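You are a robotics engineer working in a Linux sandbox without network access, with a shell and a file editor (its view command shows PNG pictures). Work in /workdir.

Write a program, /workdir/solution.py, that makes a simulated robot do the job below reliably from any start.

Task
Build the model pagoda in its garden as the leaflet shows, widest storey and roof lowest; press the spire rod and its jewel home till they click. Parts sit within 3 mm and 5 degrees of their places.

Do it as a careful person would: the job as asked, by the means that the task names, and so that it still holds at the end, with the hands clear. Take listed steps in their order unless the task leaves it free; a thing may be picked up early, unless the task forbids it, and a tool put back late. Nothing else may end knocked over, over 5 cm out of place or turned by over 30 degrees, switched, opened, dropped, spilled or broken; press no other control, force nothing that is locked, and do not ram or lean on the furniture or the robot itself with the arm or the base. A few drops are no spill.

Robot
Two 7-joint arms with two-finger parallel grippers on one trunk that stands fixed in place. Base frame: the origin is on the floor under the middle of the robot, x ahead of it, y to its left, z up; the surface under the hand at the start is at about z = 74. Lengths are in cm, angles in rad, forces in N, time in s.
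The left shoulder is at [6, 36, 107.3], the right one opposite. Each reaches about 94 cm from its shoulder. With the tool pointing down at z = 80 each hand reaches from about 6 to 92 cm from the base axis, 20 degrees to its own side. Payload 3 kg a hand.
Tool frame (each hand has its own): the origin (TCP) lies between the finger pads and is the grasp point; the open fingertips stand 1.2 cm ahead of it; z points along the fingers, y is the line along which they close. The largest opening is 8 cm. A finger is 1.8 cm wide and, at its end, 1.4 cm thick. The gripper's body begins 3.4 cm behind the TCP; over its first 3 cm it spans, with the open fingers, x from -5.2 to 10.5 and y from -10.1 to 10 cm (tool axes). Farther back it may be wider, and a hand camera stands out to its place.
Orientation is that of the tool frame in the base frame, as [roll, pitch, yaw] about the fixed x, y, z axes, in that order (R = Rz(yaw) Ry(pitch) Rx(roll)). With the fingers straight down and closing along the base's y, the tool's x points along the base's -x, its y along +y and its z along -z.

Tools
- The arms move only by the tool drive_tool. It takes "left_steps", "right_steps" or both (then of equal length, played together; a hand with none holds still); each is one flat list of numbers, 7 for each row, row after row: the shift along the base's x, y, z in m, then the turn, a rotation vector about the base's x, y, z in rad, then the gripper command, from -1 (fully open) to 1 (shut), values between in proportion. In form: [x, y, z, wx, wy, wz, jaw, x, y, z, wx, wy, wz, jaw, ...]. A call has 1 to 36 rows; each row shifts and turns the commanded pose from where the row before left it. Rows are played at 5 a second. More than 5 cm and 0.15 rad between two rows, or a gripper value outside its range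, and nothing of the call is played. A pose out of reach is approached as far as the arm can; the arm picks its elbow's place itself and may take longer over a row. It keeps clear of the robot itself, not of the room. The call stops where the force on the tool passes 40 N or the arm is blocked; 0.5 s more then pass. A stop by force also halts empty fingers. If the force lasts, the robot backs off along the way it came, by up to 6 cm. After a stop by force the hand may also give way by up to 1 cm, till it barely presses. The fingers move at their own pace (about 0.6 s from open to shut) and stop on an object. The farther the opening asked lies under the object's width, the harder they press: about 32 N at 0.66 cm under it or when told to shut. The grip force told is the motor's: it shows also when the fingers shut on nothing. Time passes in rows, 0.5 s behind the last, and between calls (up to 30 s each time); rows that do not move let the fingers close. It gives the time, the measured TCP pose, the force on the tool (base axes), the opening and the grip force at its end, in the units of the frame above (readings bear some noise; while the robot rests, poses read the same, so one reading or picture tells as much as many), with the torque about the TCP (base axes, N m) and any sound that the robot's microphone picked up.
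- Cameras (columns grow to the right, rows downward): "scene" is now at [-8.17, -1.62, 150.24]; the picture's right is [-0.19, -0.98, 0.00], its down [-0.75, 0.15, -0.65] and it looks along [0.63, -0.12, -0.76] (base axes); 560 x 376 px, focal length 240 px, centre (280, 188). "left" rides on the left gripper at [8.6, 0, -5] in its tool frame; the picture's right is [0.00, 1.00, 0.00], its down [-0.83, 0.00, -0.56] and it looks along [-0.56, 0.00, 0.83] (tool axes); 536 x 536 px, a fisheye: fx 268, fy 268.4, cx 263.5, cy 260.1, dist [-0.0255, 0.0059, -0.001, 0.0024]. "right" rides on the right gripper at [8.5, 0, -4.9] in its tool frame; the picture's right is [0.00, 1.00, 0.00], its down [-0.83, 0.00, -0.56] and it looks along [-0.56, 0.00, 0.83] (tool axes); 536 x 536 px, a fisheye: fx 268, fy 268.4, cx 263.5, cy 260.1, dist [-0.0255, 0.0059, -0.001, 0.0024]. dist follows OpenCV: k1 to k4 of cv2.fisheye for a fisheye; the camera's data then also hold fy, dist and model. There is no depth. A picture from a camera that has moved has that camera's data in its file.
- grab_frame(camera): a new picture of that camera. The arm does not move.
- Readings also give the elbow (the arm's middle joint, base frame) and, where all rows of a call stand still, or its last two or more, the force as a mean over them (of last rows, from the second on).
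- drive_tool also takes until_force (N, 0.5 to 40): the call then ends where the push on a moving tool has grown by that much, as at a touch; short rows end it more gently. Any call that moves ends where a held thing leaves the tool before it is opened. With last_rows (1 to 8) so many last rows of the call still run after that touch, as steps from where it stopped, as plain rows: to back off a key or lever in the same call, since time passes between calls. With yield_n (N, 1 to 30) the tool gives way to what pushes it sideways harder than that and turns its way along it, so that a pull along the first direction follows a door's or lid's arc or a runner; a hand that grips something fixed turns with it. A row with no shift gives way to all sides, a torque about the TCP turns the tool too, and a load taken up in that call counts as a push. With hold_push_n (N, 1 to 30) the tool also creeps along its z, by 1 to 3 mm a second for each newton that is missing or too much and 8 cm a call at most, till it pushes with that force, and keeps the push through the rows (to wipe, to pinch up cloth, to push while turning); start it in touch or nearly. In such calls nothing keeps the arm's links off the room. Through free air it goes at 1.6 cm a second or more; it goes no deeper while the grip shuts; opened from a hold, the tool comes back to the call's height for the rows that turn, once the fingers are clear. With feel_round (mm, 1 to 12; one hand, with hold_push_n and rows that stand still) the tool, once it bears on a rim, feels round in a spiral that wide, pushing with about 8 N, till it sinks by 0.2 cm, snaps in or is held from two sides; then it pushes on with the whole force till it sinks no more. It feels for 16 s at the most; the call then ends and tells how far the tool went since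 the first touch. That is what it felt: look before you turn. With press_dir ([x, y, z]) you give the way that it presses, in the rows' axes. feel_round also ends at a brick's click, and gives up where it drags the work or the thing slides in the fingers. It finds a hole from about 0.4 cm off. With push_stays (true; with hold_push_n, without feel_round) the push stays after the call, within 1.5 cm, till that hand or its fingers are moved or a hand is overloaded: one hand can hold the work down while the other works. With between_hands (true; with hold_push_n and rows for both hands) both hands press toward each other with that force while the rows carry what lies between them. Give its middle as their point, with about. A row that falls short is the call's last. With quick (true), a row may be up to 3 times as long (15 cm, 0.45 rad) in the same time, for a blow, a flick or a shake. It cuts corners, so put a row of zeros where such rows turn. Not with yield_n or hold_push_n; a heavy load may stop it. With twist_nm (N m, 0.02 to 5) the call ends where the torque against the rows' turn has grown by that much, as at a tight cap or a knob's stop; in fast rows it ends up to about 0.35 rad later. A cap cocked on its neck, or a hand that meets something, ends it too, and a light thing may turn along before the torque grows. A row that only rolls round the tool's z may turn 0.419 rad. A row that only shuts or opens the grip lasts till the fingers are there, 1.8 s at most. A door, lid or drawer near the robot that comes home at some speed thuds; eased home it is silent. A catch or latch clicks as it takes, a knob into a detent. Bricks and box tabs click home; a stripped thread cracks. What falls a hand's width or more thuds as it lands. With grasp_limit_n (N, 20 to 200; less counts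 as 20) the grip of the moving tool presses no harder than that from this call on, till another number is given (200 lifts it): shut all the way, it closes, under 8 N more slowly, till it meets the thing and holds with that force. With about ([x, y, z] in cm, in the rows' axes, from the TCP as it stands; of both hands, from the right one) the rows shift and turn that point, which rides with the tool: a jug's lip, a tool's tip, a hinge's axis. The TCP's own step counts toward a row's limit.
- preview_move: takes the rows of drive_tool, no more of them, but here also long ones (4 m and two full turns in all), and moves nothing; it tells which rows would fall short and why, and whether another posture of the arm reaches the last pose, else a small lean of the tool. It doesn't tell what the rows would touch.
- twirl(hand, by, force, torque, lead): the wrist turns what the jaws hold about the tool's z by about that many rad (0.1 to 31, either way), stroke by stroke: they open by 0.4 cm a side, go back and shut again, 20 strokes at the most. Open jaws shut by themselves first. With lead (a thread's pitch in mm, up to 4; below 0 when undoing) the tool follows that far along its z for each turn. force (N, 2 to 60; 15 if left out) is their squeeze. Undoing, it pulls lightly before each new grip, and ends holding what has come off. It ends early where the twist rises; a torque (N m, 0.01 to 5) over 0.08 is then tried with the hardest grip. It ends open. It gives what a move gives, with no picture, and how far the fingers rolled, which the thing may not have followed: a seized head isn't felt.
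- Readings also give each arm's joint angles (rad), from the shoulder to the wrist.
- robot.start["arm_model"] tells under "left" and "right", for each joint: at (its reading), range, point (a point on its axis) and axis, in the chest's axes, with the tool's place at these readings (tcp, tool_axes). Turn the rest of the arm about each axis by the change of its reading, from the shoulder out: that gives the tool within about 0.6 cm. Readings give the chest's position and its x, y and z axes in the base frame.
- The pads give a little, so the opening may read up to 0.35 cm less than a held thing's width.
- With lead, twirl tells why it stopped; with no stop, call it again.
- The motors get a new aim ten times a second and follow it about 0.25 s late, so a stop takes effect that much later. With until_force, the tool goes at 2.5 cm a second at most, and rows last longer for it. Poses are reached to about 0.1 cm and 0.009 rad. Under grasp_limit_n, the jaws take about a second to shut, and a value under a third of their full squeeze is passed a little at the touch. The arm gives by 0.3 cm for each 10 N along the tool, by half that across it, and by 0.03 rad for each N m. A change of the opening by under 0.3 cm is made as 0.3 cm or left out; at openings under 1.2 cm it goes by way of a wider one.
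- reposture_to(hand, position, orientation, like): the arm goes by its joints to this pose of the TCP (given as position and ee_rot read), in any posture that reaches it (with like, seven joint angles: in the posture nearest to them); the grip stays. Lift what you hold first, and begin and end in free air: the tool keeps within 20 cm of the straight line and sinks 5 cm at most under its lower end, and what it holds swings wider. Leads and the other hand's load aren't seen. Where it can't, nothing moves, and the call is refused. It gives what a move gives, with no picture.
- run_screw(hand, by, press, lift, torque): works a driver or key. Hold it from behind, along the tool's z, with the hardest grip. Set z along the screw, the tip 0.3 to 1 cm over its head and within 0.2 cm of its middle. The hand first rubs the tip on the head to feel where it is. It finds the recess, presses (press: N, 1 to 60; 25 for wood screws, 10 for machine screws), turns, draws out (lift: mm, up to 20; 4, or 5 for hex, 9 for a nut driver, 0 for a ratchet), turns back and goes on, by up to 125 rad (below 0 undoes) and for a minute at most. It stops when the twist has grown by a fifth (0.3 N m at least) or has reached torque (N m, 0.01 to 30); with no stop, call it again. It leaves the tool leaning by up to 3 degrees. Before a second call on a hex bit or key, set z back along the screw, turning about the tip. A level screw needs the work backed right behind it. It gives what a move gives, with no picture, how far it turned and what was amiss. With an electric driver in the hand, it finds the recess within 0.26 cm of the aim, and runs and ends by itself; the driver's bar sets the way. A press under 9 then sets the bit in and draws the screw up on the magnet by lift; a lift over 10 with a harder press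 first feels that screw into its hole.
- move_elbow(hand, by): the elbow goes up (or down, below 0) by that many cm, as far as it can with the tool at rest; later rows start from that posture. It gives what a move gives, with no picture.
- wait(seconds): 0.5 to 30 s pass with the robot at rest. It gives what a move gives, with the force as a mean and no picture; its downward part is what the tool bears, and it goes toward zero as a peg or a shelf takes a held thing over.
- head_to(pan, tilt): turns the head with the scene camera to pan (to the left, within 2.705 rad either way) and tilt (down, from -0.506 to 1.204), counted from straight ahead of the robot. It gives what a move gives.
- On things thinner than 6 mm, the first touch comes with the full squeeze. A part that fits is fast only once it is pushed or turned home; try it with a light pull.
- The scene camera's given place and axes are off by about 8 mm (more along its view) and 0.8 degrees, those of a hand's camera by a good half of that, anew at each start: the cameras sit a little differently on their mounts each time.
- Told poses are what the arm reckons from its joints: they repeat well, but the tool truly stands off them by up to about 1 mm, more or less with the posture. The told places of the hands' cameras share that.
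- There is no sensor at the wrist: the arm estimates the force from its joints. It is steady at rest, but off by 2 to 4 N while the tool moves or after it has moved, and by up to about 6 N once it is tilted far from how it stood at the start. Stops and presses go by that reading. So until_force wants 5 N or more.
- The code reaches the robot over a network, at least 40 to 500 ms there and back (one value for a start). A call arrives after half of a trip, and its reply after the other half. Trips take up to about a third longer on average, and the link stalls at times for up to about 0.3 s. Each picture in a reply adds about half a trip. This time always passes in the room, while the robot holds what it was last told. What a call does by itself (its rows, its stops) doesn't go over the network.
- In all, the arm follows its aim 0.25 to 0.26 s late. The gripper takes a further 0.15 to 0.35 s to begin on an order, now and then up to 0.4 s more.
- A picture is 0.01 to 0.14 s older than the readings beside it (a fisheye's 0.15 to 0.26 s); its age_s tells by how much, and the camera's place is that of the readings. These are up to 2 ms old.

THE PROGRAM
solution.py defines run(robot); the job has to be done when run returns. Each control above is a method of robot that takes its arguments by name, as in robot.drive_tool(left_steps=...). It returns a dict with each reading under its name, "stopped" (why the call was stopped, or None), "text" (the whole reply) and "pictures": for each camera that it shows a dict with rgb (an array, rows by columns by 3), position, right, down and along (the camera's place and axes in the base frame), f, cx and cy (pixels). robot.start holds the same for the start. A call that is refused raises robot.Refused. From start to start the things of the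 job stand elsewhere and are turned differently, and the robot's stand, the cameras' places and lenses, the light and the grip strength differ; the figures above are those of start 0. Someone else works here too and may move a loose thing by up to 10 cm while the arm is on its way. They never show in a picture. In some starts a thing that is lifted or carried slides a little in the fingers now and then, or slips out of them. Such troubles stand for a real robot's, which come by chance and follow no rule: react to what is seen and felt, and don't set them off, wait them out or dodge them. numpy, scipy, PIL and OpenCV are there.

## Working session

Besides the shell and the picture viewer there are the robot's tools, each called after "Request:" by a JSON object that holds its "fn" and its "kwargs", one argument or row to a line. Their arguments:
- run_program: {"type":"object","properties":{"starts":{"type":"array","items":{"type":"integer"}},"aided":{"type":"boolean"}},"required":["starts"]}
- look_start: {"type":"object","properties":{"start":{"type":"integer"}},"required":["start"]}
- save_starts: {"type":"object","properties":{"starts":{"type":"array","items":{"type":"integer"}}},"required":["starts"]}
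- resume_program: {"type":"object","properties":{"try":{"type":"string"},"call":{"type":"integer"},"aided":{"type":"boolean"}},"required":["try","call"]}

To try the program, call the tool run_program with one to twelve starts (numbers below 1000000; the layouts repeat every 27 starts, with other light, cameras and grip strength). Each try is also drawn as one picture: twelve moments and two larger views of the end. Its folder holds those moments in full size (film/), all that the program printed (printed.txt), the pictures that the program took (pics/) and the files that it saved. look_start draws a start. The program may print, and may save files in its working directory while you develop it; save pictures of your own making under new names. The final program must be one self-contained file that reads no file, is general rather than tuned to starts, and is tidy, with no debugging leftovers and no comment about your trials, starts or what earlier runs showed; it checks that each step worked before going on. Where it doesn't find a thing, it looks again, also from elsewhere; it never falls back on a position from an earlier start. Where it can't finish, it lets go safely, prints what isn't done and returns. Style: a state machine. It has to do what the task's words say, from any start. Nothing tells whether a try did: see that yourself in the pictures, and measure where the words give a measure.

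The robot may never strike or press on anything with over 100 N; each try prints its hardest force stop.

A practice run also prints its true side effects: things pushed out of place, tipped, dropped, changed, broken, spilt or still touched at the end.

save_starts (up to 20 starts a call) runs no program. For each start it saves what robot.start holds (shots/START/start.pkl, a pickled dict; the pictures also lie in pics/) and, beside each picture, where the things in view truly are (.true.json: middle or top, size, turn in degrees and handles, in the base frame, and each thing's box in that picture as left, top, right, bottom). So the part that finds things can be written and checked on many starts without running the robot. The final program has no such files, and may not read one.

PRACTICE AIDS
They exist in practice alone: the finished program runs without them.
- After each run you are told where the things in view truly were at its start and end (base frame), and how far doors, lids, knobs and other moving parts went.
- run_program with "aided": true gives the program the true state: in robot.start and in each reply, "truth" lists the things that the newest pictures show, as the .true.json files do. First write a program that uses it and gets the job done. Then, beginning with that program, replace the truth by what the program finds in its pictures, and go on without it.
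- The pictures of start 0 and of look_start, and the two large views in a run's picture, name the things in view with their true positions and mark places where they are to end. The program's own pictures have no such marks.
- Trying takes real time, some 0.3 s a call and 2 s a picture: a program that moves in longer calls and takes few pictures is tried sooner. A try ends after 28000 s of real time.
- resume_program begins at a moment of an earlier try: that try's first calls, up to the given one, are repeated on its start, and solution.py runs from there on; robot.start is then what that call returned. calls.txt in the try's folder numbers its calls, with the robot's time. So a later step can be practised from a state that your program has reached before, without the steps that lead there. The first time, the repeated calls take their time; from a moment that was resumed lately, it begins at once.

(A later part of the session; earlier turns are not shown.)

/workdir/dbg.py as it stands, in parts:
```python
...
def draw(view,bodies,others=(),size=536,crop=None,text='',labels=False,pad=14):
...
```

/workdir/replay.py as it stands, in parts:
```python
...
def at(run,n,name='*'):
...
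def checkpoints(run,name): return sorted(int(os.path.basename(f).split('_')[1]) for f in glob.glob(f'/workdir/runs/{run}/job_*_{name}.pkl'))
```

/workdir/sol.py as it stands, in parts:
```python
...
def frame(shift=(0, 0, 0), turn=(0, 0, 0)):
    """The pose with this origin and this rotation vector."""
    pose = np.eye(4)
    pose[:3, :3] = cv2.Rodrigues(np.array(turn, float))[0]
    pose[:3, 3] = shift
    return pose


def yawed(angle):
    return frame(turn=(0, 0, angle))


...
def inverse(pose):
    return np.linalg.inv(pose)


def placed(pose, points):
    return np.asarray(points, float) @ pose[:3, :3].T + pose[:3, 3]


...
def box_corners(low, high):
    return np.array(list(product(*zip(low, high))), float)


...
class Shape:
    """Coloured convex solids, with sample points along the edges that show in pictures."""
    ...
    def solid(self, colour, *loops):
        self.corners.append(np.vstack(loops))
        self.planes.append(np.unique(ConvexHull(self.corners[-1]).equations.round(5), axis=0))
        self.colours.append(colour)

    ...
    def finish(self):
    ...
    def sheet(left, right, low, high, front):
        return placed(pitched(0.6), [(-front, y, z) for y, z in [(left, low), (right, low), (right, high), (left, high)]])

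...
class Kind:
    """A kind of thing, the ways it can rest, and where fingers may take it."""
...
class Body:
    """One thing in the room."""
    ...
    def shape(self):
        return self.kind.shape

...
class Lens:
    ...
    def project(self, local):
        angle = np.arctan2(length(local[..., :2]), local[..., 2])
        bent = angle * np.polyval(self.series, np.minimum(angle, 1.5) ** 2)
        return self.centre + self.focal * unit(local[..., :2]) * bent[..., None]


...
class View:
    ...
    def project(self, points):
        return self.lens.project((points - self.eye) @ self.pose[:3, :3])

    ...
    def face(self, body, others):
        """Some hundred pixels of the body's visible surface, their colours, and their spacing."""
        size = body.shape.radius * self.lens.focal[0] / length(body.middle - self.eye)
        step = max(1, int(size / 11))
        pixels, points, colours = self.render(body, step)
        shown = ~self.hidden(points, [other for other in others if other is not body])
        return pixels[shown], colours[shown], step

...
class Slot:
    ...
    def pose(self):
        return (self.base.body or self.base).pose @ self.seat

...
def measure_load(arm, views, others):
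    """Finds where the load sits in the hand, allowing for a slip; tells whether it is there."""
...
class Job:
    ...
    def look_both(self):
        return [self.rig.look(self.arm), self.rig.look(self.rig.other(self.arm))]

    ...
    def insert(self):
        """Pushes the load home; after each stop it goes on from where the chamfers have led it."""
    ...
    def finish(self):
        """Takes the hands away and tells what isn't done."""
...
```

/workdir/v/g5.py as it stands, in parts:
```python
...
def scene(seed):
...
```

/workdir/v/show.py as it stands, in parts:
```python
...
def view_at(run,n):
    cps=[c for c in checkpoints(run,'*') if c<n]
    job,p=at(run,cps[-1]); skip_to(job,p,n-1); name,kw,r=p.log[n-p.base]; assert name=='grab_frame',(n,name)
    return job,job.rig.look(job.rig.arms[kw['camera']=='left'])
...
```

```bash
cd /workdir && cat src/8_*
```

```text
# ---------------------------------------------------------------- the job

# Yaw, rise and tilt in degrees of the views round the garden, for the right arm; the left one's are mirrored.
CALIBRATION_VIEWS = [(0, 50, 0), (-55, 68, -15), (90, 35, 25), (172, 58, -5), (50, 70, -20)]
# Where to try next, in x and y, when a part meets the rim of its slot.
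PECKS = [(0, 0), (0, 0), (1, 0), (-1, 0), (0, 1), (0, -1), (0.9, 0.9), (-0.9, -0.9), (0.9, -0.9), (-0.9, 0.9)]
# With the tree, the turn of whose peg is hard to see, turns in degrees are tried instead.
TREE_PECKS = [0, 3, -3, 6, -6, 1.5, -1.5, 9, -9, 0]
MOST_TRIES = 8
FAR, NEAR = 1.2, 0.35       # heights over a slot's mouth at which the load is measured


class Job:
    """The state machine. Each state is a method that returns the next one."""

    def __init__(self, robot):
        self.rig = Rig(robot)
        self.scene = self.slot = self.transfer = self.origin = None
        self.slots, self.views = [], []
        self.searches = self.pecks = self.looks = 0

    # ---- helpers

    @property
    def arm(self):
        return self.transfer.arm

    def obstacles(self):
        return self.scene.spheres() if self.scene else np.zeros((0, 4))

    def park(self, arm):
        parked = length(arm.pose[:3, 3] - arm.park[:3, 3]) < 2 or self.rig.travel(arm, arm.park, self.obstacles())
        if parked and arm.twist > 0.25:
            self.rig.untwist(arm)
        return parked

    def reach(self, arm, pose):
        """Takes an empty hand to a pose, by way of its parking place if the arm has become twisted."""
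        if arm.twist > 1.1:
            self.park(arm)
        return self.rig.travel(arm, pose, self.obstacles())

    def make_way(self, arm):
        """Parks the other arm, if need be after this one."""
        other = self.rig.other(arm)
        return self.park(other) or not arm.load and self.park(arm) and self.park(other)

    def bring(self, pose):
        """Takes the loaded hand to a pose; tells whether it got there."""
        arm = self.arm
        arrived = arm.holding and self.make_way(arm) and self.rig.travel(arm, pose, self.obstacles())
        if not arrived:
            self.rig.set_jaws(arm, arm.asked)
        return arrived

    def look_from(self, arm, poses, most=None):
        """Views from those of the poses that the arm can get to."""
        self.make_way(arm)
        arm.asked = OPEN
        views = (self.rig.look(arm) for pose in poses if self.reach(arm, pose))
        return list(islice(views, most))

    def look_at(self, point, distance, yaw):
        """A view of a point, along about this yaw."""
        for arm in sorted(self.rig.arms, key=lambda arm: -arm.sign * (point[1] - self.scene.middle[1])):
            poses = [vantage(point, yaw + turn * DEGREE, 58 * DEGREE, distance * far, 0)
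                     for far in (1, 1.3) for turn in (0, 50, -50, 110, -110, 180)]
            if views := self.look_from(arm, poses, 1):
                return views
        return []

    def examine(self, kind, spot, yaw):
        """Looks from three sides at a spot where a missing thing may be."""
        views = [view for turn in (0, 1.2, -1.2) for view in self.look_at(spot, 21, yaw + turn)]
        self.scene.update(views)
        if kind in self.scene.missing():
            self.scene.discover_stray(kind, spot, views)

    def look_both(self):
        return [self.rig.look(self.arm), self.rig.look(self.rig.other(self.arm))]

    def rise(self, height):
        self.rig.drive(self.arm, straight(self.arm.aim, lifted(height) @ self.arm.pose, 1))

    def let_go(self):
        """Opens the fingers and draws the hand up."""
        arm = self.arm
        if arm.load:
            arm.load.held, arm.load = False, None
        self.rig.set_jaws(arm, self.transfer.width + SPARE_OPENING)
        self.rise(HOVER)

    def has_room(self, tool):
        spheres = self.scene.spheres([self.transfer.body])
        return crowding(self.arm, tool, self.arm.joints, self.transfer.width, spheres, -0.15) < np.inf

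    def peck(self):
        """How far beside its measured place this go tries the load."""
        if self.slot.kind is TREE:
            return yawed(TREE_PECKS[self.pecks] * DEGREE)
        step = 0.1 if self.slot.kind is STAIR or not self.slot.kind.fold else 0.14
        return frame(step * np.array([*PECKS[self.pecks], 0]))

    def over_slot(self, height, offset=np.eye(4)):
        """The tool pose that holds the load this high over its seat."""
        seat, load = self.slot.pose, self.arm.load
        twist = wrapped(yaw_of(inverse(seat) @ self.scene.garden.pose), QUARTER)
        seat = seat @ yawed(np.clip(twist, -0.004, 0.004))
        return alike(load.kind, seat, load.pose) @ lifted(height) @ offset @ inverse(self.arm.grip)

    def gap(self):
        """How far the load still is over its seat."""
        return (inverse(self.slot.pose) @ self.arm.load.pose)[2, 3]

    def push(self, height, force, stride=0.15):
        """Lowers the load along its slot's axis to this height over its seat, or till it meets this force."""
        goal = frame(self.slot.pose[:3, 2] * (height - self.gap())) @ self.arm.pose
        return self.rig.creep(self.arm, goal, stride, force)

    def retry(self, failed_tool=None):
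        if failed_tool is not None:
            self.arm.shunned.append(failed_tool)
        self.slot.tries += 1
        return self.choose

    # ---- states: getting to know the table

    def find_garden(self):
        for arm in self.rig.arms:
            for pose in [arm.pose] + [pointing((50, y * arm.sign, TABLE + 28)) for y in (0, 25, 50)]:
                for view in self.look_from(arm, [pose]):
                    if garden := spot_garden(view):
                        self.scene = Scene(garden)
                        return self.calibrate
        return self.finish

    def calibrate(self):
        """Looks at the garden from all sides to learn how each camera sits on its hand."""
        garden = self.scene.garden
        for arm in self.rig.arms[::-1]:
            centre = garden.middle + (0, 2 * arm.sign, 0)
            views = self.look_from(arm, [vantage(centre, -arm.sign * yaw * DEGREE, rise * DEGREE, 22, tilt * DEGREE)
                                         for yaw, rise, tilt in CALIBRATION_VIEWS])
            sightings = [(view, seen) for view in views if (seen := spot_garden(view))]
            if len(sightings) > 1:
                calibrate(arm, garden, sightings)
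            self.views += views
        self.slots = leaflet_steps(garden)
        return self.survey

    def survey(self):
        for arm in self.rig.arms:
            y = self.scene.middle[1] + arm.sign * np.array([13, 13, 39, 39])
            self.views += self.look_from(arm, [pointing((*spot, TABLE + 20)) for spot in zip((45, 73, 73, 45), y)])
        self.scene.bodies += filter(None, [spot_leaflet(self.views, self.scene.garden)])
        self.scene.discover(self.views)
        self.views = []
        return self.choose

    def search(self):
        """Looks again for what is missing: closely at doubtful things, then all over the table from a new side."""
        scene, yaw = self.scene, self.searches * 2.0
        self.searches += 1
        for body in scene.doubtful():
            if body in scene.doubtful():
                views = self.look_at(body.middle, 19, yaw) + self.look_at(body.middle, 19, yaw + 1.2)
                scene.forget(body)
                scene.discover(views, 30)
        last_seen = self.arm.pose[:3, 3] * (1, 1, 0) + (0, 0, TABLE) if self.transfer else scene.garden.middle
        spots = [np.array([x, scene.middle[1] + y, TABLE]) for x in (40, 60, 80) for y in (-44, -22, 0, 22, 44)]
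        views, examined = [], []
        for spot in [last_seen] + sorted(spots, key=lambda spot: length(spot - last_seen)):
            if not scene.missing():
                break
            views = views[-2:] + self.look_at(spot, 25, yaw)
            scene.review(views[-1:])
            scene.discover(views, 35)
            for kind in scene.missing():
                for clue in scene.clues_to(kind, views[-1:])[:2]:
                    if kind in scene.missing() and all(length(clue.spot - other) > 4 for other in examined):
                        examined.append(clue.spot)
                        self.examine(kind, clue.spot, yaw)
        self.slot.tries += 2 * (self.slot.kind in scene.missing())
        return self.choose

    # ---- states: taking a part

    def choose(self):
        """Plans the next transfer."""
        slots = [slot for slot in self.slots if not slot.body]
        if not slots or slots[0].tries >= MOST_TRIES:
            return self.finish
        self.slot, missing = slots[0], self.scene.missing()
        loose = [body for body in self.scene.all_of(self.slot.kind) if not body.built]
        if not loose or missing and not self.searches:
            return self.search
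        planner = Planner(self.rig.arms, self.scene.bodies)
        transfer = not slots[-1].foreseen and planner.foresee(slots) or planner.plan(self.slot)
        if not transfer:
            self.scene.forget(loose[0])
            self.slot.tries += 2
            return self.search
        self.transfer = transfer
        return self.approach

    def approach(self):
        """Goes over the part and looks whether it still lies as planned."""
        arm, body, hold = self.arm, self.transfer.body, self.transfer.hold
        planned = body.pose @ hold
        self.make_way(arm)
        arm.asked = min(self.transfer.width + SPARE_OPENING, OPEN)
        if not self.reach(arm, lifted(HOVER) @ planned):
            return self.retry(planned)
        self.scene.update([self.rig.look(arm)])
        tool = body.pose @ hold
        moved = length(tool[:3, 3] - planned[:3, 3]) > 0.8 or length(turn_between(tool, planned)) > 0.2
        return self.grasp if body in self.scene.bodies and not moved and self.has_room(tool) else self.retry()

    def grasp(self):
        """Comes down on the part and shuts the fingers."""
        arm, transfer = self.arm, self.transfer
        body, tool = transfer.body, transfer.body.pose @ transfer.hold
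        self.origin = body.pose
        self.scene.handled.add(body.kind)
        self.rig.drive(arm, straight(arm.aim, lifted(HOVER) @ tool, 1))
        if self.rig.creep(arm, tool):
            self.rig.set_jaws(arm, 0, grasp_limit_n=20 if body.kind is TREE else 200)
            if (transfer.width - 0.4 if transfer.slot else 0.3) < arm.opening < transfer.width + 0.25:
                return self.lift
        arm.shunned.append(tool)
        return self.recover

    def lift(self):
        """Raises the part; the tree's peg shows best now, against the table."""
        arm, body = self.arm, self.transfer.body
        body.held, arm.load = True, body
        arm.grip, arm.width, arm.spin_support = inverse(self.transfer.hold), arm.opening, 0
        self.pecks, self.looks, self.rig.clicked = 0, 0, False
        if body.kind is TREE:
            # Fingers that go on closing would squeeze the cone out, should it slide.
            self.rig.set_jaws(arm, max(arm.opening - 0.35, 0))
        self.rise(HOVER)
        if body.kind is TREE and arm.holding and self.transfer.slot:
            measure_load(arm, [self.rig.look(arm)], self.scene.bodies)
        return self.carry

    def recover(self):
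        """The hand has missed or lost its part: looks for it afresh."""
        self.let_go()
        self.scene.forget(self.transfer.body)
        self.scene.update([self.rig.look(self.arm)])
        return self.retry()

    def carry(self):
        arm, slot = self.arm, self.transfer.slot
        goal = self.transfer.target @ inverse(arm.grip)
        height = slot.depth - slot.drop + FAR if slot else FAR
        nearer = frame((*12 * unit(arm.points[0, :2] - arm.pose[:2, 3]), 6)) @ arm.pose
        arrived = self.bring(lifted(height) @ goal) or self.bring(nearer) and self.bring(lifted(height) @ goal)
        if not arm.holding:
            return self.recover
        if not arrived:
            arm.shunned.append(goal)
            return self.take_back
        return self.watch if slot else self.set_down

    def take_back(self):
        """Brings a load that can't be placed back to where it came from, or else to a free spot."""
        arm, tool = self.arm, self.origin @ self.transfer.hold
        self.slot.tries += 1
        tool = turned_about(tool[:3, 3], turn_onto((tool @ arm.grip)[:3, 2], self.origin[:3, 2])) @ tool
        for spot in [tool[:2, 3], *Planner(self.rig.arms, self.scene.bodies).free_spots(arm.load, tool[:3, 3])]:
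            if self.bring(frame((*spot - tool[:2, 3], 2)) @ tool):
                break
        return self.set_down if arm.holding else self.recover

    def set_down(self):
        """Lowers the load till it touches, and looks how it has come to rest."""
        arm = self.arm
        lowest = placed(arm.load.pose, arm.load.shape.corners)[:, 2].min()
        self.rig.creep(arm, lifted(TABLE - 0.15 - lowest) @ arm.pose, 0.25, 6)
        self.let_go()
        self.scene.update([self.rig.look(arm)])
        return self.choose

    # ---- states: fitting it

    def watch(self):
        """Brings the other hand's camera beside the slot."""
        arm, slot = self.arm, self.slot
        observer = self.rig.other(arm)
        hand = np.vstack([arm.spheres(), arm.load.spheres()])
        stroke = [hand + (0, 0, height - FAR, 0) for height in (slot.drop - slot.depth, FAR, HOVER)]
        observer.asked = OPEN
        for pose in islice(lookouts(observer, arm, slot, self.scene.bodies, np.vstack([self.obstacles(), *stroke])), 40):
            if self.rig.travel(observer, pose, np.vstack([self.obstacles(), arm.load.spheres()])):
                break
        return self.align

    def align(self):
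        """Measures the load against its slot, and steers it till it hangs just over the mouth."""
        arm, slot, scene = self.arm, self.slot, self.scene
        views, expected = self.look_both(), slot.pose
        self.looks += 1
        if not arm.holding:
            self.let_go()
            return self.verify
        if not scene.locate_model(views) or not measure_load(arm, views, scene.bodies) or self.looks > 6:
            return self.take_back
        if length(slot.pose[:3, 3] - expected[:3, 3]) > 1:
            self.transfer.target = alike(slot.kind, slot.target, arm.load.pose)
            return self.carry
        measure_joint(arm, scene, views)
        if not self.has_room(self.over_slot(slot.drop)):
            return self.take_back
        goal = self.over_slot(slot.depth + NEAR)
        miss = inverse(goal @ arm.grip) @ arm.load.pose
        if length(miss[:3, 3]) < 0.25 and length(turn_between(goal, arm.pose)) < 3 * DEGREE:
            return self.tip_in if slot.kind is STAIR else self.insert
        self.rig.steer(arm, goal)
        return self.align

    def insert(self):
        """Pushes the load home; after each stop it goes on from where the chamfers have led it."""
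        slot = self.slot
        self.rig.steer(self.arm, self.over_slot(slot.depth + 0.2, self.peck()))
        for force in 8, 12, 16:
            before = self.gap()
            if self.push(slot.drop - 0.15, force) or not slot.drop + 0.25 < self.gap() < before - 0.04:
                break
        if self.gap() > slot.depth - 0.35:
            return self.back_off
        return self.press if slot.snaps else self.release

    def tip_in(self):
        """Leads a part without chamfers in by one corner, and stands it up against the socket's walls."""
        arm, depth = self.arm, self.slot.depth
        seat = self.over_slot(0, self.peck()) @ arm.grip

        def tool(x, y, z, tip):
            tipped = turned_about((-1.1, 1.49, 0.2), tip * np.array([-8, -12, 0]) * DEGREE)
            return seat @ frame((x, y, depth + z)) @ tipped @ inverse(arm.grip)

        self.rig.steer(arm, tool(0.25, -0.25, 0.3, 1))
        way = (0.25, -0.25, -0.2, 1), (-0.1, 0.07, -0.2, 1), (-0.15, 0.07, -0.2, 0), (-0.13, 0.04, -depth - 0.15, 0)
        for waypoint in way:
            if not self.rig.creep(arm, tool(*waypoint), 0.15, 10):
                break
        if 0.25 < self.gap() < depth - 0.1:
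            self.push(-0.15, 16)
        return self.release if self.gap() < depth - 0.35 else self.back_off

    def back_off(self):
        """Lifts the load off the rim for another go."""
        self.rise(self.slot.depth + NEAR - min(self.gap(), self.slot.depth))
        self.pecks, self.looks = self.pecks + 1, 0
        return self.align if self.pecks < len(PECKS) else self.take_back

    def press(self):
        """Presses harder and harder till the part clicks."""
        for force in 14, 20, 26, 32:
            if not self.rig.clicked:
                self.push(-1.2, force, 0.1)
        return self.release

    def release(self):
        """Takes up the play in the pagoda's joints so that the load stands on its axis, and lets go."""
        arm, slot = self.arm, self.slot
        aside = (slot.place - arm.load.pose)[:2, 3] * (slot.base.base is not None)
        self.rig.steer(arm, frame((*aside.clip(-0.35, 0.35), 0)) @ arm.pose)
        self.let_go()
        return self.press_top if slot.snaps and not self.rig.clicked else self.verify

    def press_top(self):
        """Presses a part that the grip could not bring home with a fingertip on its top."""
        arm, slot = self.arm, self.slot
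        top = placed(slot.pose, (0, 0, slot.kind.shape.high[2]))
        self.rig.set_jaws(arm, 0)
        self.make_way(arm)
        for yaw in 0, 0.8, -0.8, 1.6, -1.6:
            tool = pointing(top, yaw) @ frame((0, 0.65, -1.2))
            if self.rig.travel(arm, lifted(2) @ tool, np.vstack([self.obstacles(), self.transfer.body.spheres()])):
                for force in 14, 22, 30:
                    if not self.rig.clicked:
                        self.rig.creep(arm, lifted(-1.2) @ tool, 0.1, force)
                self.rise(HOVER)
                break
        self.rig.set_jaws(arm, OPEN)
        return self.verify

    def verify(self):
        """Looks whether the part sits in its slot."""
        slot, scene, body = self.slot, self.scene, self.transfer.body

        def seated(views):
            miss = measure_seating(body, slot, scene, views)[:3, 3]
            if slot.snaps:
                return self.rig.clicked
            return body.quality > 0.3 and length(miss[:2]) < 0.3 and miss[2] < slot.drop + 0.3

        done = seated(self.look_both())
        self.park(self.rig.other(self.arm))
        done = done or seated(self.look_at(body.middle, 20, 0.7) + self.look_at(body.middle, 20, -0.7))
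        scene.forget(body)
        scene.bodies += [body] * bool(done or body.quality > 0.3)
        if not done:
            return self.retry()
        body.pose, body.built, slot.body = alike(body.kind, slot.pose, body.pose), True, body
        return self.choose

    def finish(self):
        """Takes the hands away and tells what isn't done."""
        for arm in self.rig.arms * 2:
            self.park(arm)
        undone = [slot.kind.name for slot in self.slots if not slot.body] if self.slots else ["garden not found"]
        if undone:
            print("Not done:", ", ".join(undone))
        return None


def run(robot):
    job = Job(robot)
    state = job.find_garden
    while state:
        state = state()
```

```bash
cd /workdir && cat v/drops2.py && cat stress.py && cat devrun.py && cat replay.py && cat v/show.py && ls runs | tail -40
```

```text
import glob,re,sys,rec,numpy as np
from devhooks import f2
for d in sorted(glob.glob('runs/0*')):
    if not sys.argv[1]<=d[5:8]: continue
    try: L=open(d+'/trace.txt').read().split('\n')
    except: continue
    log=None; out=[]
    for i,l in enumerate(L):
        m=re.match(r'\[(\d+)\].* recover',l)
        if not m: continue
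        j=max(k for k in range(i) if '===' in L[k]) if any('===' in x for x in L[:i]) else None
        if j is None or any('DROP' in x for x in L[j:i]) or not any(' carry' in x for x in L[j:i]): continue
        prev=L[j].split('=== ')[1].replace('VIA ',''); kind=re.match(r'(.*?) [lr] c',prev).group(1); side='left' if ' l c' in prev else 'right'
        nxt=[x for x in L[i:] if '===' in x and kind in x]
        if log is None:
            log=rec.entries(d[5:]); base=int(re.match(r'\[(\d+)',L[0]).group(1))
        n=int(m.group(1))-base; c=[int(re.match(r'\[(\d+)',x).group(1)) for x in L[j:i] if ' carry' in x][0]-base
        t0=[r['t'] for _,_,r in log[:c+1] if isinstance(r,dict) and 't' in r][-1]
        k=next((k for k in range(c-3,n+1) if isinstance(log[k][2],dict) and ('left the tool' in str(log[k][2].get('stopped')) or k>=c and log[k][2].get(side+'_finger_force',30)<8)),None)
        if k is None: print(d[5:],kind,'?'); continue
        r=log[k][2]; at=np.array(prev.split(' at ')[1].split(),float); stop=np.array(r[side+'_position'])
        new=np.array(nxt[0].split(' at ')[1].split(),float) if nxt else None
        print(d[5:].replace('_start','_'),kind,f'dt {r["t"]-t0:.1f} way {np.linalg.norm((stop-at)[:2]):.0f} z {stop[2]-74:.0f} at {f2(stop[:2],0)} ->',None if new is None else f'{f2(new[:2]-stop[:2],0)} z{new[2]-74:.1f}')
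"""dev only: lets go of parts at random places, to test the recovery"""
import devrun,sol
from sol import *
from devhooks import f2
from devrun import log
def main(robot,p=0.4,**kw):
    rng=np.random.default_rng(int(abs(robot.start['left_position'][0])*1000)+kw.pop('seed',0)); seen=set(); flag=[]
    orig=Rig.drive
    def drive(rig,arm,poses,**guard):
        if not(flag and arm.load and len(poses)>8): return orig(rig,arm,poses,**guard)
        flag.clear(); k=int(rng.uniform(0.25,0.92)*len(poses)); asked=arm.asked
        head=poses[:max(k-24,0)]
        if head: orig(rig,arm,head)
        a,b=poses[len(head):k],poses[k:k+4]
        rows=rows_for(arm.aim,a,asked)+rows_for(a[-1],b,min(arm.width+2,8))
        r=rig.robot.drive_tool(**{arm.side+'_steps':rows}); rig.read(r); arm.aim=arm.pose
        rig.set_jaws(arm,asked); rig.robot.wait(seconds=1)
        t=rig.robot.grab_frame(camera=arm.side).get('truth') or []
        word=arm.load.kind.name.split(); near=[(x['centre'],x['tilt']) for x in t if all(w in x['name'].split() for w in word)]
        log(f'   DROP {k}/{len(poses)} from {f2((b[1]@arm.grip)[:3,3],0)} truth {near}'.replace(', ',' '))
        return False
    Rig.drive=drive
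    def hook(job,name):
        if name=='carry' and job.transfer.slot and job.slots.index(job.slot) not in seen:
            seen.add(job.slots.index(job.slot))
            if rng.random()<p: flag.append(1)
        elif name!='carry': flag.clear()
    devrun.main(robot,hook=hook,**kw)
"""dev only: runs the state machine with logs, checkpoints and sheets"""
import pickle,time,os,sys,io,traceback,json
import sol,dbg
from sol import *
from rec import Recorder
KINDS={k.name:k for k in PARTS+[GARDEN,RACK,LEAFLET]}
class P(pickle.Pickler):
    def persistent_id(s,o):
        if isinstance(o,Kind) and o.name in KINDS: return ('kind',o.name)
        if isinstance(o,Lens): return ('lens',o.side)
        if type(o).__name__ in('Recorder','Player','Traced'): return ('robot',0)
        if isinstance(o,View): return ('view',0)
def load_job(path,robot):
    lenses=pickle.load(open(os.path.dirname(path)+'/lenses.pkl','rb'))
    class U(pickle.Unpickler):
        def persistent_load(s,p):
            if p[0]=='lens':
                l=Lens({**lenses[p[1]],'rgb':np.zeros((536,536,3))}); l.side=p[1]; return l
            return KINDS[p[1]] if p[0]=='kind' else robot if p[0]=='robot' else None
    job,name,n=U(open(path,'rb')).load()
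    for a in job.rig.arms: a.__dict__.setdefault('park_joints',a.solve(a.park[None])[0][0]); a.__dict__.setdefault('squeeze',30)
    job.scene.__dict__.setdefault('handled',set())
    return job,name,n,lenses
def log(*a):
    with open('trace.txt','a') as f: print(*a,file=f)
def f2(v,n=2): return ' '.join(f'{x:.{n}f}' for x in np.ravel(v))
def off(m): return f2(m[:3,3])+' / '+f2(turn_between(np.eye(4),m)/DEGREE,1)
def main(robot,resume=None,stop=None,hook=None):
    robot=Recorder(robot)
    if resume:
        job,name,robot.n,lenses=load_job(resume,robot); state=getattr(job,name); open('resumed','w')
    else:
        job=Job(robot); state=job.find_garden
        lenses={a.side:{k:v for k,v in robot.start['pictures'][a.side].items() if k!='rgb'} for a in job.rig.arms}
        for a in job.rig.arms: a.lens.side=a.side
    pickle.dump(lenses,open('lenses.pkl','wb'))
    import devhooks; devhooks.install(job,robot,log)
    t0=time.time()
    while state:
        name=state.__name__
        if name not in('find_garden','calibrate','survey'): P(open(f'job_{robot.n}_{name}.pkl','wb')).dump((job,name,robot.n))
        log(f'[{robot.n}] t{robot.last.get("t",0):.0f} cpu{time.process_time():.0f} {name}',devhooks.describe(job,name))
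        if stop and stop(job,name): break
        try: state=(hook and hook(job,name)) or state()
        except Exception:
            log(traceback.format_exc()); print('CRASH',traceback.format_exc()[-400:]); break
    print('built',sum(bool(s.body) for s in job.slots),'tries',''.join(str(min(9,s.tries)) for s in job.slots),f'cpu {time.process_time():.0f} real {time.time()-t0:.0f}')
"""dev only: a job from a checkpoint, fed from the log"""
import glob,os,sys
from dbg import *
import rec,devrun
from devhooks import off,f2
LOGS={}
def at(run,n,name='*'):
    if run not in LOGS: LOGS.clear(); LOGS[run]=rec.Player(run)
    p=LOGS[run]
    job,name,n,_=devrun.load_job(glob.glob(f'/workdir/runs/{run}/job_{n}_{name}.pkl')[0],p)
    first=min(int(os.path.basename(f).split('_')[1]) for f in glob.glob(f'/workdir/runs/{run}/job_*.pkl'))
    p.base=first if p.log[1][0]!='grab_frame' or first!=65 and os.path.exists(f'/workdir/runs/{run}/resumed') else 0
    p.base=first if os.path.exists(f'/workdir/runs/{run}/resumed') else 0
    p.n=n-p.base
    return job,p
def skip_to(job,p,n):
    """feeds the readings up to call n"""
    while p.n+p.base<n:
        p.n+=1; r=p.log[p.n][2]
        if isinstance(r,dict) and 'left_position' in r: job.rig.read(r)
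def checkpoints(run,name): return sorted(int(os.path.basename(f).split('_')[1]) for f in glob.glob(f'/workdir/runs/{run}/job_*_{name}.pkl'))
"""run:call[:x,y,z,half] ... crops of raw views with the known bodies"""
from replay import *
def view_at(run,n):
    cps=[c for c in checkpoints(run,'*') if c<n]
    job,p=at(run,cps[-1]); skip_to(job,p,n-1); name,kw,r=p.log[n-p.base]; assert name=='grab_frame',(n,name)
    return job,job.rig.look(job.rig.arms[kw['camera']=='left'])
if __name__=='__main__':
  ims=[]
  for a in sys.argv[1:]:
    run,n,*rest=a.split(':'); n=int(n)
    if not run[0].isdigit() or '_' not in run: run=sorted(glob.glob(f'runs/*_start{run}'))[-1][5:]
    while at(run,checkpoints(run,'*')[0])[1].log[n][0]!='grab_frame': n+=1
    job,v=view_at(run,n); crop=None
    if rest and rest[0]!='n':
        *c,h=map(float,rest[0].split(',')); sh=Shape(); sh.solid(0,box_corners([-h]*3,[h]*3)); crop=[Body(Kind('',sh.finish(),0,1),frame(c))]
    ims.append(draw(v,[] if rest and rest[-1]=='n' else job.scene.bodies,(),380,crop,a+f' {n}',pad=0))
  sheet(ims,'v/a.png',min(4,len(ims)))
021_start7
022_start27
022_start30
022_start31
022_start32
022_start33
022_start35
022_start36
022_start37
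023_start38
023_start39
023_start40
023_start41
023_start42
023_start43
023_start44
023_start45
023_start46
023_start47
023_start48
023_start49
024_start45
025_start45
026_start45
027_start45
028_start45
029_start50
029_start51
030_start50
030_start52
030_start53
031_start50
032_start0
032_start1
032_start2
032_start3
032_start4
032_start5
032_start6
032_start7
```

```bash
cd /workdir && export PYTHONPATH=$PYTHONPATH:. && python3 v/drops2.py 018 2>&1 | tail -60
```

```text
021_1 dome dt 2.0 way 0 z 15 at 56 2 -> 1 -1 z0.6
021_2 middling storey dt 2.6 way 8 z 15 at 69 16 -> 4 7 z1.0
021_7 middling storey dt 1.7 way 0 z 15 at 72 23 -> 0 0 z1.1
021_7 narrow storey dt 1.9 way 0 z 17 at 46 11 -> 0 0 z1.1
021_7 narrow roof dt 2.2 way 0 z 20 at 76 -56 -> 0 -0 z1.4
021_7 narrowest roof dt 2.1 way 0 z 21 at 80 -24 -> -0 0 z2.0
022_27 jewel dt 4.7 way 25 z 6 at 53 -35 -> -23 -7 z0.8
022_27 middling roof dt 3.4 way 10 z 16 at 48 -23 -> -4 -3 z1.4
022_27 narrow roof dt 2.0 way 0 z 20 at 73 -50 -> 0 0 z1.4
022_32 stair dt 0.0 way 0 z 7 at 56 15 -> None
022_35 ring stack dt 6.5 way 21 z 31 at 67 9 -> 1 -0 z0.8
022_35 ring stack dt 0.0 way 0 z 6 at 68 9 -> 1 0 z0.8
023_38 tree dt 90.1 way 2 z 10 at 47 10 -> None
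023_40 narrow roof dt 3.6 way 19 z 20 at 64 -39 -> 0 -4 z1.4
023_43 jewel dt 0.0 way 0 z 6 at 76 -16 -> 2 -1 z0.8
023_43 widest storey dt 3.9 way 24 z 13 at 70 -8 -> None
023_45 tree dt 0.0 way 0 z 10 at 44 -4 -> None
023_46 narrowest roof dt 0.0 way 0 z 9 at 77 -16 -> 2 -1 z2.0
023_46 jewel dt 5.1 way 0 z 36 at 50 16 -> -0 0 z1.1
026_45 tree dt 2.2 way 0 z 10 at 44 -4 -> -0 -0 z4.2
026_45 tree dt 1.8 way 0 z 10 at 44 -4 -> None
030_52 lantern dt 2.8 way 9 z 9 at 77 17 -> -3 -32 z2.4
030_52 widest storey dt 3.2 way 8 z 13 at 61 4 -> -0 5 z1.1
030_52 wide roof dt 3.2 way 6 z 14 at 72 -38 -> 2 -4 z1.4
030_52 ring stack dt 6.0 way 5 z 31 at 50 -24 -> -2 5 z0.8
030_53 wide roof dt 0.0 way 0 z 8 at 79 -34 -> -0 0 z1.4
032_1 dome dt 0.0 way 0 z 6 at 50 13 -> -0 -0 z0.6
032_1 dome dt 1.6 way 13 z 5 at 50 13 -> 0 2 z0.6
032_3 widest storey dt 1.9 way 1 z 9 at 37 -6 -> -1 1 z1.1
032_3 widest roof dt 0.0 way 0 z 7 at 59 -67 -> -0 0 z1.4
032_7 wide storey dt 0.0 way 0 z 6 at 80 -12 -> 0 0 z1.1
```

```bash
cd /workdir && export PYTHONPATH=$PYTHONPATH:. && grep -n -B3 -A12 "DROP" runs/032_start4/trace.txt | cut -c1-170 | head -60; cat dbg.py; cat rec.py
```

```text
6-[75] t138 cpu48 grasp q0.82 at 39.78 27.13 78.15
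7-[78] t145 cpu48 lift 
8-[81] t148 cpu49 carry open 2.62 F17.9 spin0.91 yaw36
9:   DROP 7/21 from 51 12 81 truth [([42.4 10.6 75.5] 101)]
10-   [86] travel failed right calls 5 65 -7 82 None
11-[88] t158 cpu49 recover 
12-[91] t162 cpu49 choose 
13-[91] t162 cpu56 approach === VIA tree r c4.6 w2.7 t26/75 y21/180 at 42.4 10.8 75.4
14-[94] t177 cpu56 grasp q0.84 at 42.41 10.67 75.42
15-[97] t183 cpu56 lift 
16-[99] t187 cpu56 carry open 2.62 F17.8 spin0.00 yaw-159
17-[102] t196 cpu56 set_down 
18-   [103] creep ok miss 0.01 0.02 -0.01 F 4.0 -2.4 0.1 T 0.22 -0.09 0.14  
19-[106] t202 cpu56 choose 
20-[106] t202 cpu57 approach === tree r c0.0 w2.7 t0/0 y-128/-45 at 48.1 25.3 78.0
21-[109] t209 cpu57 grasp q0.76 at 47.99 25.27 78.03
--
52-[172] t302 cpu66 grasp q0.66 at 57.75 15.05 74.97
53-[175] t308 cpu66 lift 
54-[176] t310 cpu66 carry open 2.94 F40.4 spin0.00 yaw65
55:   DROP 5/19 from 58 5 81 truth [([57.5 7.4 75.0] 0)]
56-   [181] travel failed right calls 5 57 -15 79 None
57-[183] t319 cpu66 recover 
58-[186] t323 cpu67 choose 
59-[186] t323 cpu69 approach === stair r c1.9 w3.0 t7/7 y48/-0 at 57.6 7.4 75.0
60-[189] t328 cpu69 grasp q0.62 at 57.53 7.45 74.98
61-[192] t335 cpu69 lift 
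62-[193] t337 cpu69 carry open 2.94 F41.0 spin0.00 yaw47
63-[195] t341 cpu69 watch 
64-[197] t348 cpu70 align observer az90 rise12 d26 t44
65-   [199] joint -0.00 0.03 2.04 / -0.1 -1.8 0.4 grip 0.00 0.06 -0.05 / -0.3 -1.8 0.2 q0.67 base q0.67 drift -0.01 -0.00 -0.04 garden 59.94 -14.92 73.97
66-[203] t354 cpu71 align 
67-   [205] joint -0.03 -0.00 1.37 / -0.5 0.2 0.2 grip -0.06 0.04 -0.01 / -0.3 -1.7 0.4 q0.63 base q0.66 drift -0.01 -0.00 -0.02 garden 59.93 -14.94 73.99
--
77-[223] t385 cpu73 grasp q0.64 at 54.66 6.64 76.35
78-[226] t392 cpu73 lift 
79-[227] t394 cpu73 carry open 2.16 F41.1 spin0.00 yaw38
80:   DROP 9/14 from 55 -10 79 truth [([54.7 -13.2 76.7] 87) ([66.8 18.0 76.3] 0)]
81-   [232] travel failed right calls 5 55 -10 81 None
82-[234] t403 cpu73 recover 
83-[237] t407 cpu74 choose 
84-[237] t407 cpu74 search missing ['lantern']
85-   [269] travel failed left calls 0 68 -16 88 
86-   [269] travel failed left calls 0 70 -16 88 
87-   [280] travel failed right calls 0 35 -37 90 
88-   [280] travel failed right calls 0 37 -41 90 
89-   [280] travel failed right calls 0 37 -33 90 
90-   [299] travel failed left calls 0 35 29 90 
91-   [299] travel failed left calls 0 37 25 90 
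92-   [299] travel failed left calls 0 37 33 90 
import cv2,numpy as np,pickle,time
import sol
from sol import *
np.set_printoptions(precision=2,suppress=True,linewidth=170)
PAL=np.array([[235,235,235],[0,0,255],[0,200,255],[130,190,230],[0,160,0],[140,80,40],[130,130,130],[30,60,110],[0,0,0]],np.uint8)
def sheet(ims,name,cols=3):
    ims=list(ims)
    while len(ims)%cols: ims.append(np.zeros_like(ims[0]))
    cv2.imwrite(name,np.vstack([np.hstack(ims[i:i+cols]) for i in range(0,len(ims),cols)]))
def draw(view,bodies,others=(),size=536,crop=None,text='',labels=False,pad=14):
    P=[(b,)+view.outline(b,list(others)+list(bodies))[1:] for b in bodies]
    if crop is not None:
        uv=np.vstack([view.project(placed(b.pose,b.shape.corners)) for b in crop]); c=(uv.min(0)+uv.max(0))/2; h=min(268,(uv.max(0)-uv.min(0)).max()/2+pad)
    else: c=np.array([268,268.]); h=268
    k=-size/2/h; M=np.array([[k,0,size/2-k*c[0]],[0,k,size/2-k*c[1]]])
    im=cv2.warpAffine(PAL[view.labels] if labels else view.image[:,:,::-1],M,(size,size),flags=cv2.INTER_CUBIC)
    if not labels: im=cv2.convertScaleAbs(im,alpha=min(2.2,225/max(np.percentile(im,92),1)))
    for b,uv,n in P:
        if not len(uv): continue
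        r,g=view.probe(uv,n,1.5)
        for q,a,s in zip(uv*k+M[:,2],r,g): cv2.circle(im,tuple(int(v) for v in np.round(q*16)),18 if abs(k)>1.5 else 8,(0,255,0) if s>0 and abs(a)<0.6 else (255,0,255),-1,cv2.LINE_AA,4)
    cv2.putText(im,text,(3,12),0,.42,(0,0,0),3); cv2.putText(im,text,(3,12),0,.42,(0,255,255))
    return im
class Still:
    def __init__(s,start): s.start=start
    def grab_frame(s,camera): return s.start
"""dev only: records the robot's replies, and plays them back"""
import pickle,copy,cv2,glob,re,numpy as np
class Recorder:
    def __init__(s,robot):
        s.robot=robot; s.start=robot.start; s.Refused=robot.Refused; s.f=open('log.pkl','wb'); pickle.dump(('start',{},robot.start),s.f); s.n=0; s.last=robot.start; s.truth=robot.start.get('truth')
    def __getattr__(s,name):
        def call(**kw):
            try: r=getattr(s.robot,name)(**kw)
            except s.Refused as e:
                pickle.dump((name,kw,e.args),s.f); s.f.flush(); raise
            s.n+=1; q=dict(r)
            if 't' in r: s.last=r
            if r.get('pictures'): q['pictures']={k:{**v,'rgb':cv2.imencode('.png',v['rgb'],[cv2.IMWRITE_PNG_COMPRESSION,1])[1]} for k,v in r['pictures'].items()}; s.truth=r.get('truth')
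            pickle.dump((name,kw,q),s.f); s.f.flush(); return r
        return call
def entries(run):
    f=open(f'/workdir/runs/{run}/log.pkl','rb'); out=[]
    while True:
        try: out.append(pickle.load(f))
        except Exception: return out
def decoded(r):
    r=dict(r)
    if r.get('pictures'): r['pictures']={k:{**v,'rgb':v['rgb'] if v['rgb'].ndim==3 else cv2.imdecode(v['rgb'],1)} for k,v in r['pictures'].items()}
    return r
class End(BaseException): pass
class Player:
    class Refused(Exception): pass
    def __init__(s,run,stop=10**9): s.log=entries(run); s.start=s.last=s.log[0][2]; s.n=0; s.stop=stop; s.truth=None
    def __getattr__(s,name):
        def call(**kw):
            s.n+=1
            if s.n>=min(len(s.log),s.stop): raise End('end of log')
            n,k,r=s.log[s.n]
            if n!=name: raise End(f'call {s.n}: {name} instead of {n}')
            if isinstance(r,tuple): raise s.Refused(*r)
            if 't' in r: s.last=r
            if r.get('pictures'): s.truth=r.get('truth')
            return decoded(r)
        return call
def views(run):
    import sol
    p=Player(run); rig=sol.Rig(p); out=[]
    for i,(n,k,r) in enumerate(p.log):
        if n=='grab_frame' and k['camera']!='scene':
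            p.n=i-1; v=rig.look(rig.arms[k['camera']=='left']); v.call=i; v.truth=r.get('truth'); out.append(v)
        elif isinstance(r,dict) and 'left_position' in r: rig.read(r)
    return rig,out
```

```bash
cd /workdir && export PYTHONPATH=$PYTHONPATH:. && cat > v/lab.py <<'E'
"""run:call:x,y,z,half -> picture and labels"""
import sys; sys.path.insert(0,'v')
from show import *
ims=[]
for a in sys.argv[1:]:
    run,n,c=a.split(':'); n=int(n)
    *c,h=map(float,c.split(',')); sh=Shape(); sh.solid(0,box_corners([-h]*3,[h]*3)); crop=[Body(Kind('',sh.finish(),0,1),frame(c))]
    while at(run,checkpoints(run,'*')[0])[1].log[n][0]!='grab_frame': n+=1
    job,v=view_at(run,n)
    ims+= [draw(v,[],(),380,crop,a+f' {n}',pad=0),draw(v,[],(),380,crop,'',labels=True,pad=0)]
sheet(ims,'v/a.png',4)
E
grep -h "DROP" runs/032_start{0,1,2,4}/trace.txt | cut -c1-150; python3 v/lab.py 032_start4:238:54.7,-13.2,76,6 032_start4:242:54.7,-13.2,76,6 032_start0:283:60,-10,76,10 032_start2:354:62,-10,80,10
```

```text
   DROP 11/19 from 61 -20 81 truth [([61.0 -22.7 77.8] 21)]
   DROP 6/21 from 52 14 79 truth [([51.0 15.0 75.0] 0)]
   DROP 11/37 from 72 6 83 truth [([58.5 25.7 76.3] 0) ([73.6 6.9 77.8] 0)]
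   DROP 20/32 from 58 -15 85 truth [([54.6 -10.5 77.1] 0) ([43.0 -17.7 75.1] 87)]
   DROP 6/18 from 59 -32 87 truth [([58.5 -34.6 75.4] 0)]
   DROP 14/26 from 68 -33 91 truth [([69.1 -34.4 75.4] 0)]
   DROP 13/22 from 60 -8 103 truth [([60.4 17.8 74.6] 180)]
   DROP 43/54 from 63 -11 103 truth [([62.2 8.7 74.8] 90)]
   DROP 15/23 from 62 -20 85 truth [([51.7 1.0 76.3] 26)]
   DROP 27/32 from 62 -20 83 truth [([62.4 -17.4 82.1] 1)]
   DROP 7/21 from 51 12 81 truth [([42.4 10.6 75.5] 101)]
   DROP 5/19 from 58 5 81 truth [([57.5 7.4 75.0] 0)]
   DROP 9/14 from 55 -10 79 truth [([54.7 -13.2 76.7] 87) ([66.8 18.0 76.3] 0)]
```

View /workdir/v/a.png

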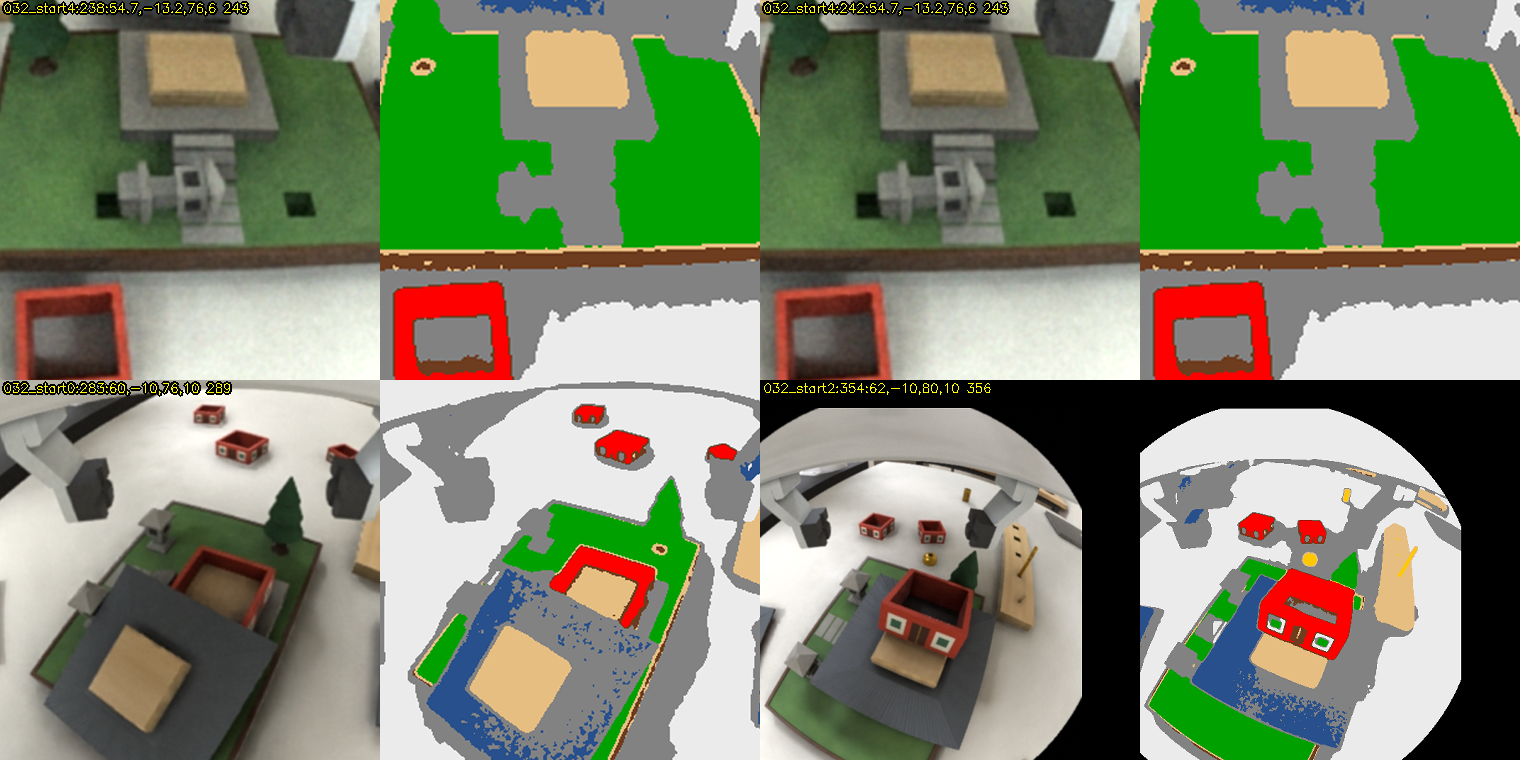

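```bash
cd /workdir && export PYTHONPATH=$PYTHONPATH:. && cat > v/h1.py <<'E'
import sys; sys.path.insert(0,'v')
from show import *
run=sys.argv[1]; ims=[]
seen=set()
for c in checkpoints(run,'align'):
    job,p=at(run,c,'align')
    k=job.slot.kind
    if k.name in seen or k not in (STOREYS[0],STOREYS[4],ROD,DOME,RINGS,JEWEL): continue
    seen.add(k.name)
    for v in job.look_both():
        ims.append(draw(v,[],(),380,[job.arm.load],k.name,pad=4))
sheet(ims,'v/a.png',4)
E
python3 v/h1.py 030_start53
```

```text
(no output)
```

View /workdir/v/a.png

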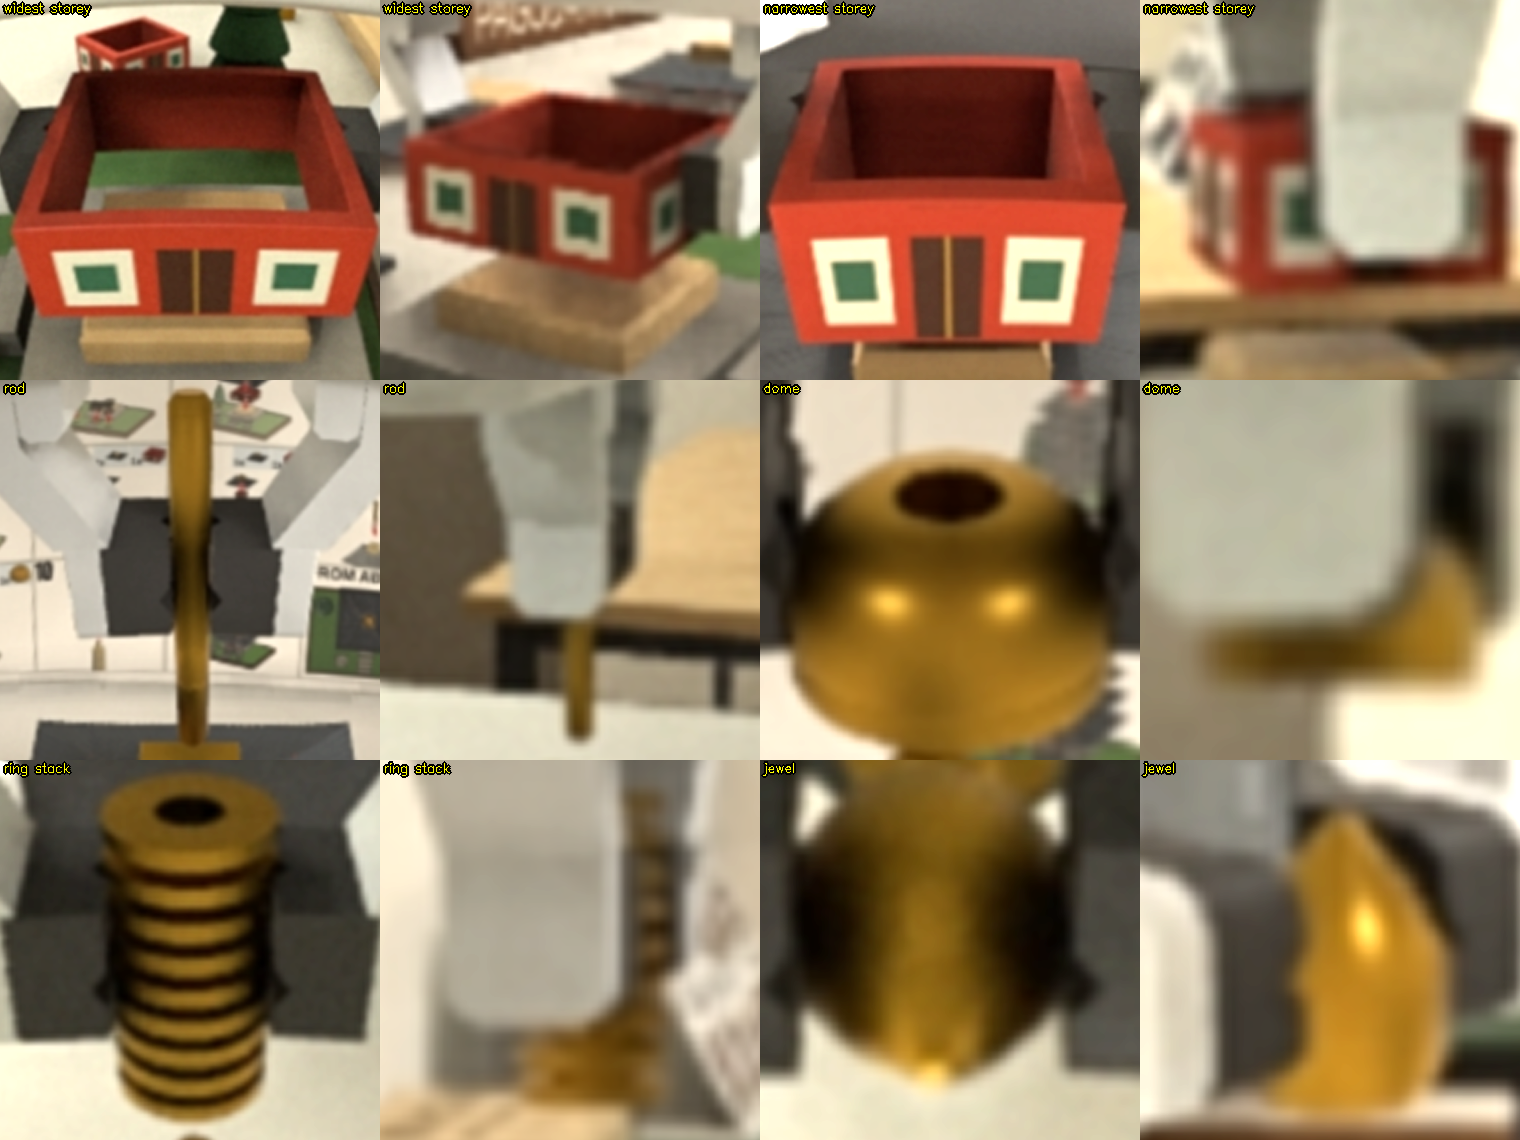

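```bash
cd /workdir && export PYTHONPATH=$PYTHONPATH:. && cat > v/h2.py <<'E'
import sys; sys.path.insert(0,'v')
from show import *
def rect(v,pose,xs,zs,face):
    """samples the plane"""
    P=np.stack(np.meshgrid(xs,zs),-1)
    pts=placed(pose,face(P.reshape(-1,2)))
    uv=v.project(pts).reshape(len(zs),len(xs),2).astype(np.float32)
    return cv2.remap(v.image,uv,None,cv2.INTER_CUBIC)[:,:,::-1]
ims=[];rods=[]
for run in sys.argv[1:]:
  seen=set()
  for c in checkpoints(run,'align'):
    job,p=at(run,c,'align')
    k=job.slot.kind
    if k.name in seen or k not in (*STOREYS,ROD): continue
    seen.add(k.name)
    vs=job.look_both(); measure_load(job.arm,vs,job.scene.bodies); b=job.arm.load; v=vs[0]
    e=placed(inverse(b.pose),v.eye); a=np.arctan2(e[1],e[0])
    if k is ROD:
        im=rect(v,b.pose@yawed(a),np.arange(-.8,.8,.01),np.arange(7.2,-.4,-.01),lambda P:np.c_[0*P[:,0],P]); rods.append(im)
    elif run==sys.argv[1]:
        h=k.shape.high[0]
        im=rect(v,b.pose@yawed(round(a/QUARTER)*QUARTER),np.arange(-3,3,.01),np.arange(2.3,-.1,-.01),lambda P:np.c_[0*P[:,0]+h,P]); ims.append(im[:240,:600])
L=np.vstack(ims[:3]); L2=np.vstack(ims[3:]+[0*ims[0]]); R=np.hstack(rods)
H=max(len(L),len(R)); pad=lambda m:np.pad(m,((0,H-len(m)),(0,0),(0,0)))
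cv2.imwrite('v/a.png',np.hstack([pad(L),pad(L2),pad(R)]))
E
python3 v/h2.py 030_start53 030_start52 023_start40
```

```text
(no output)
```

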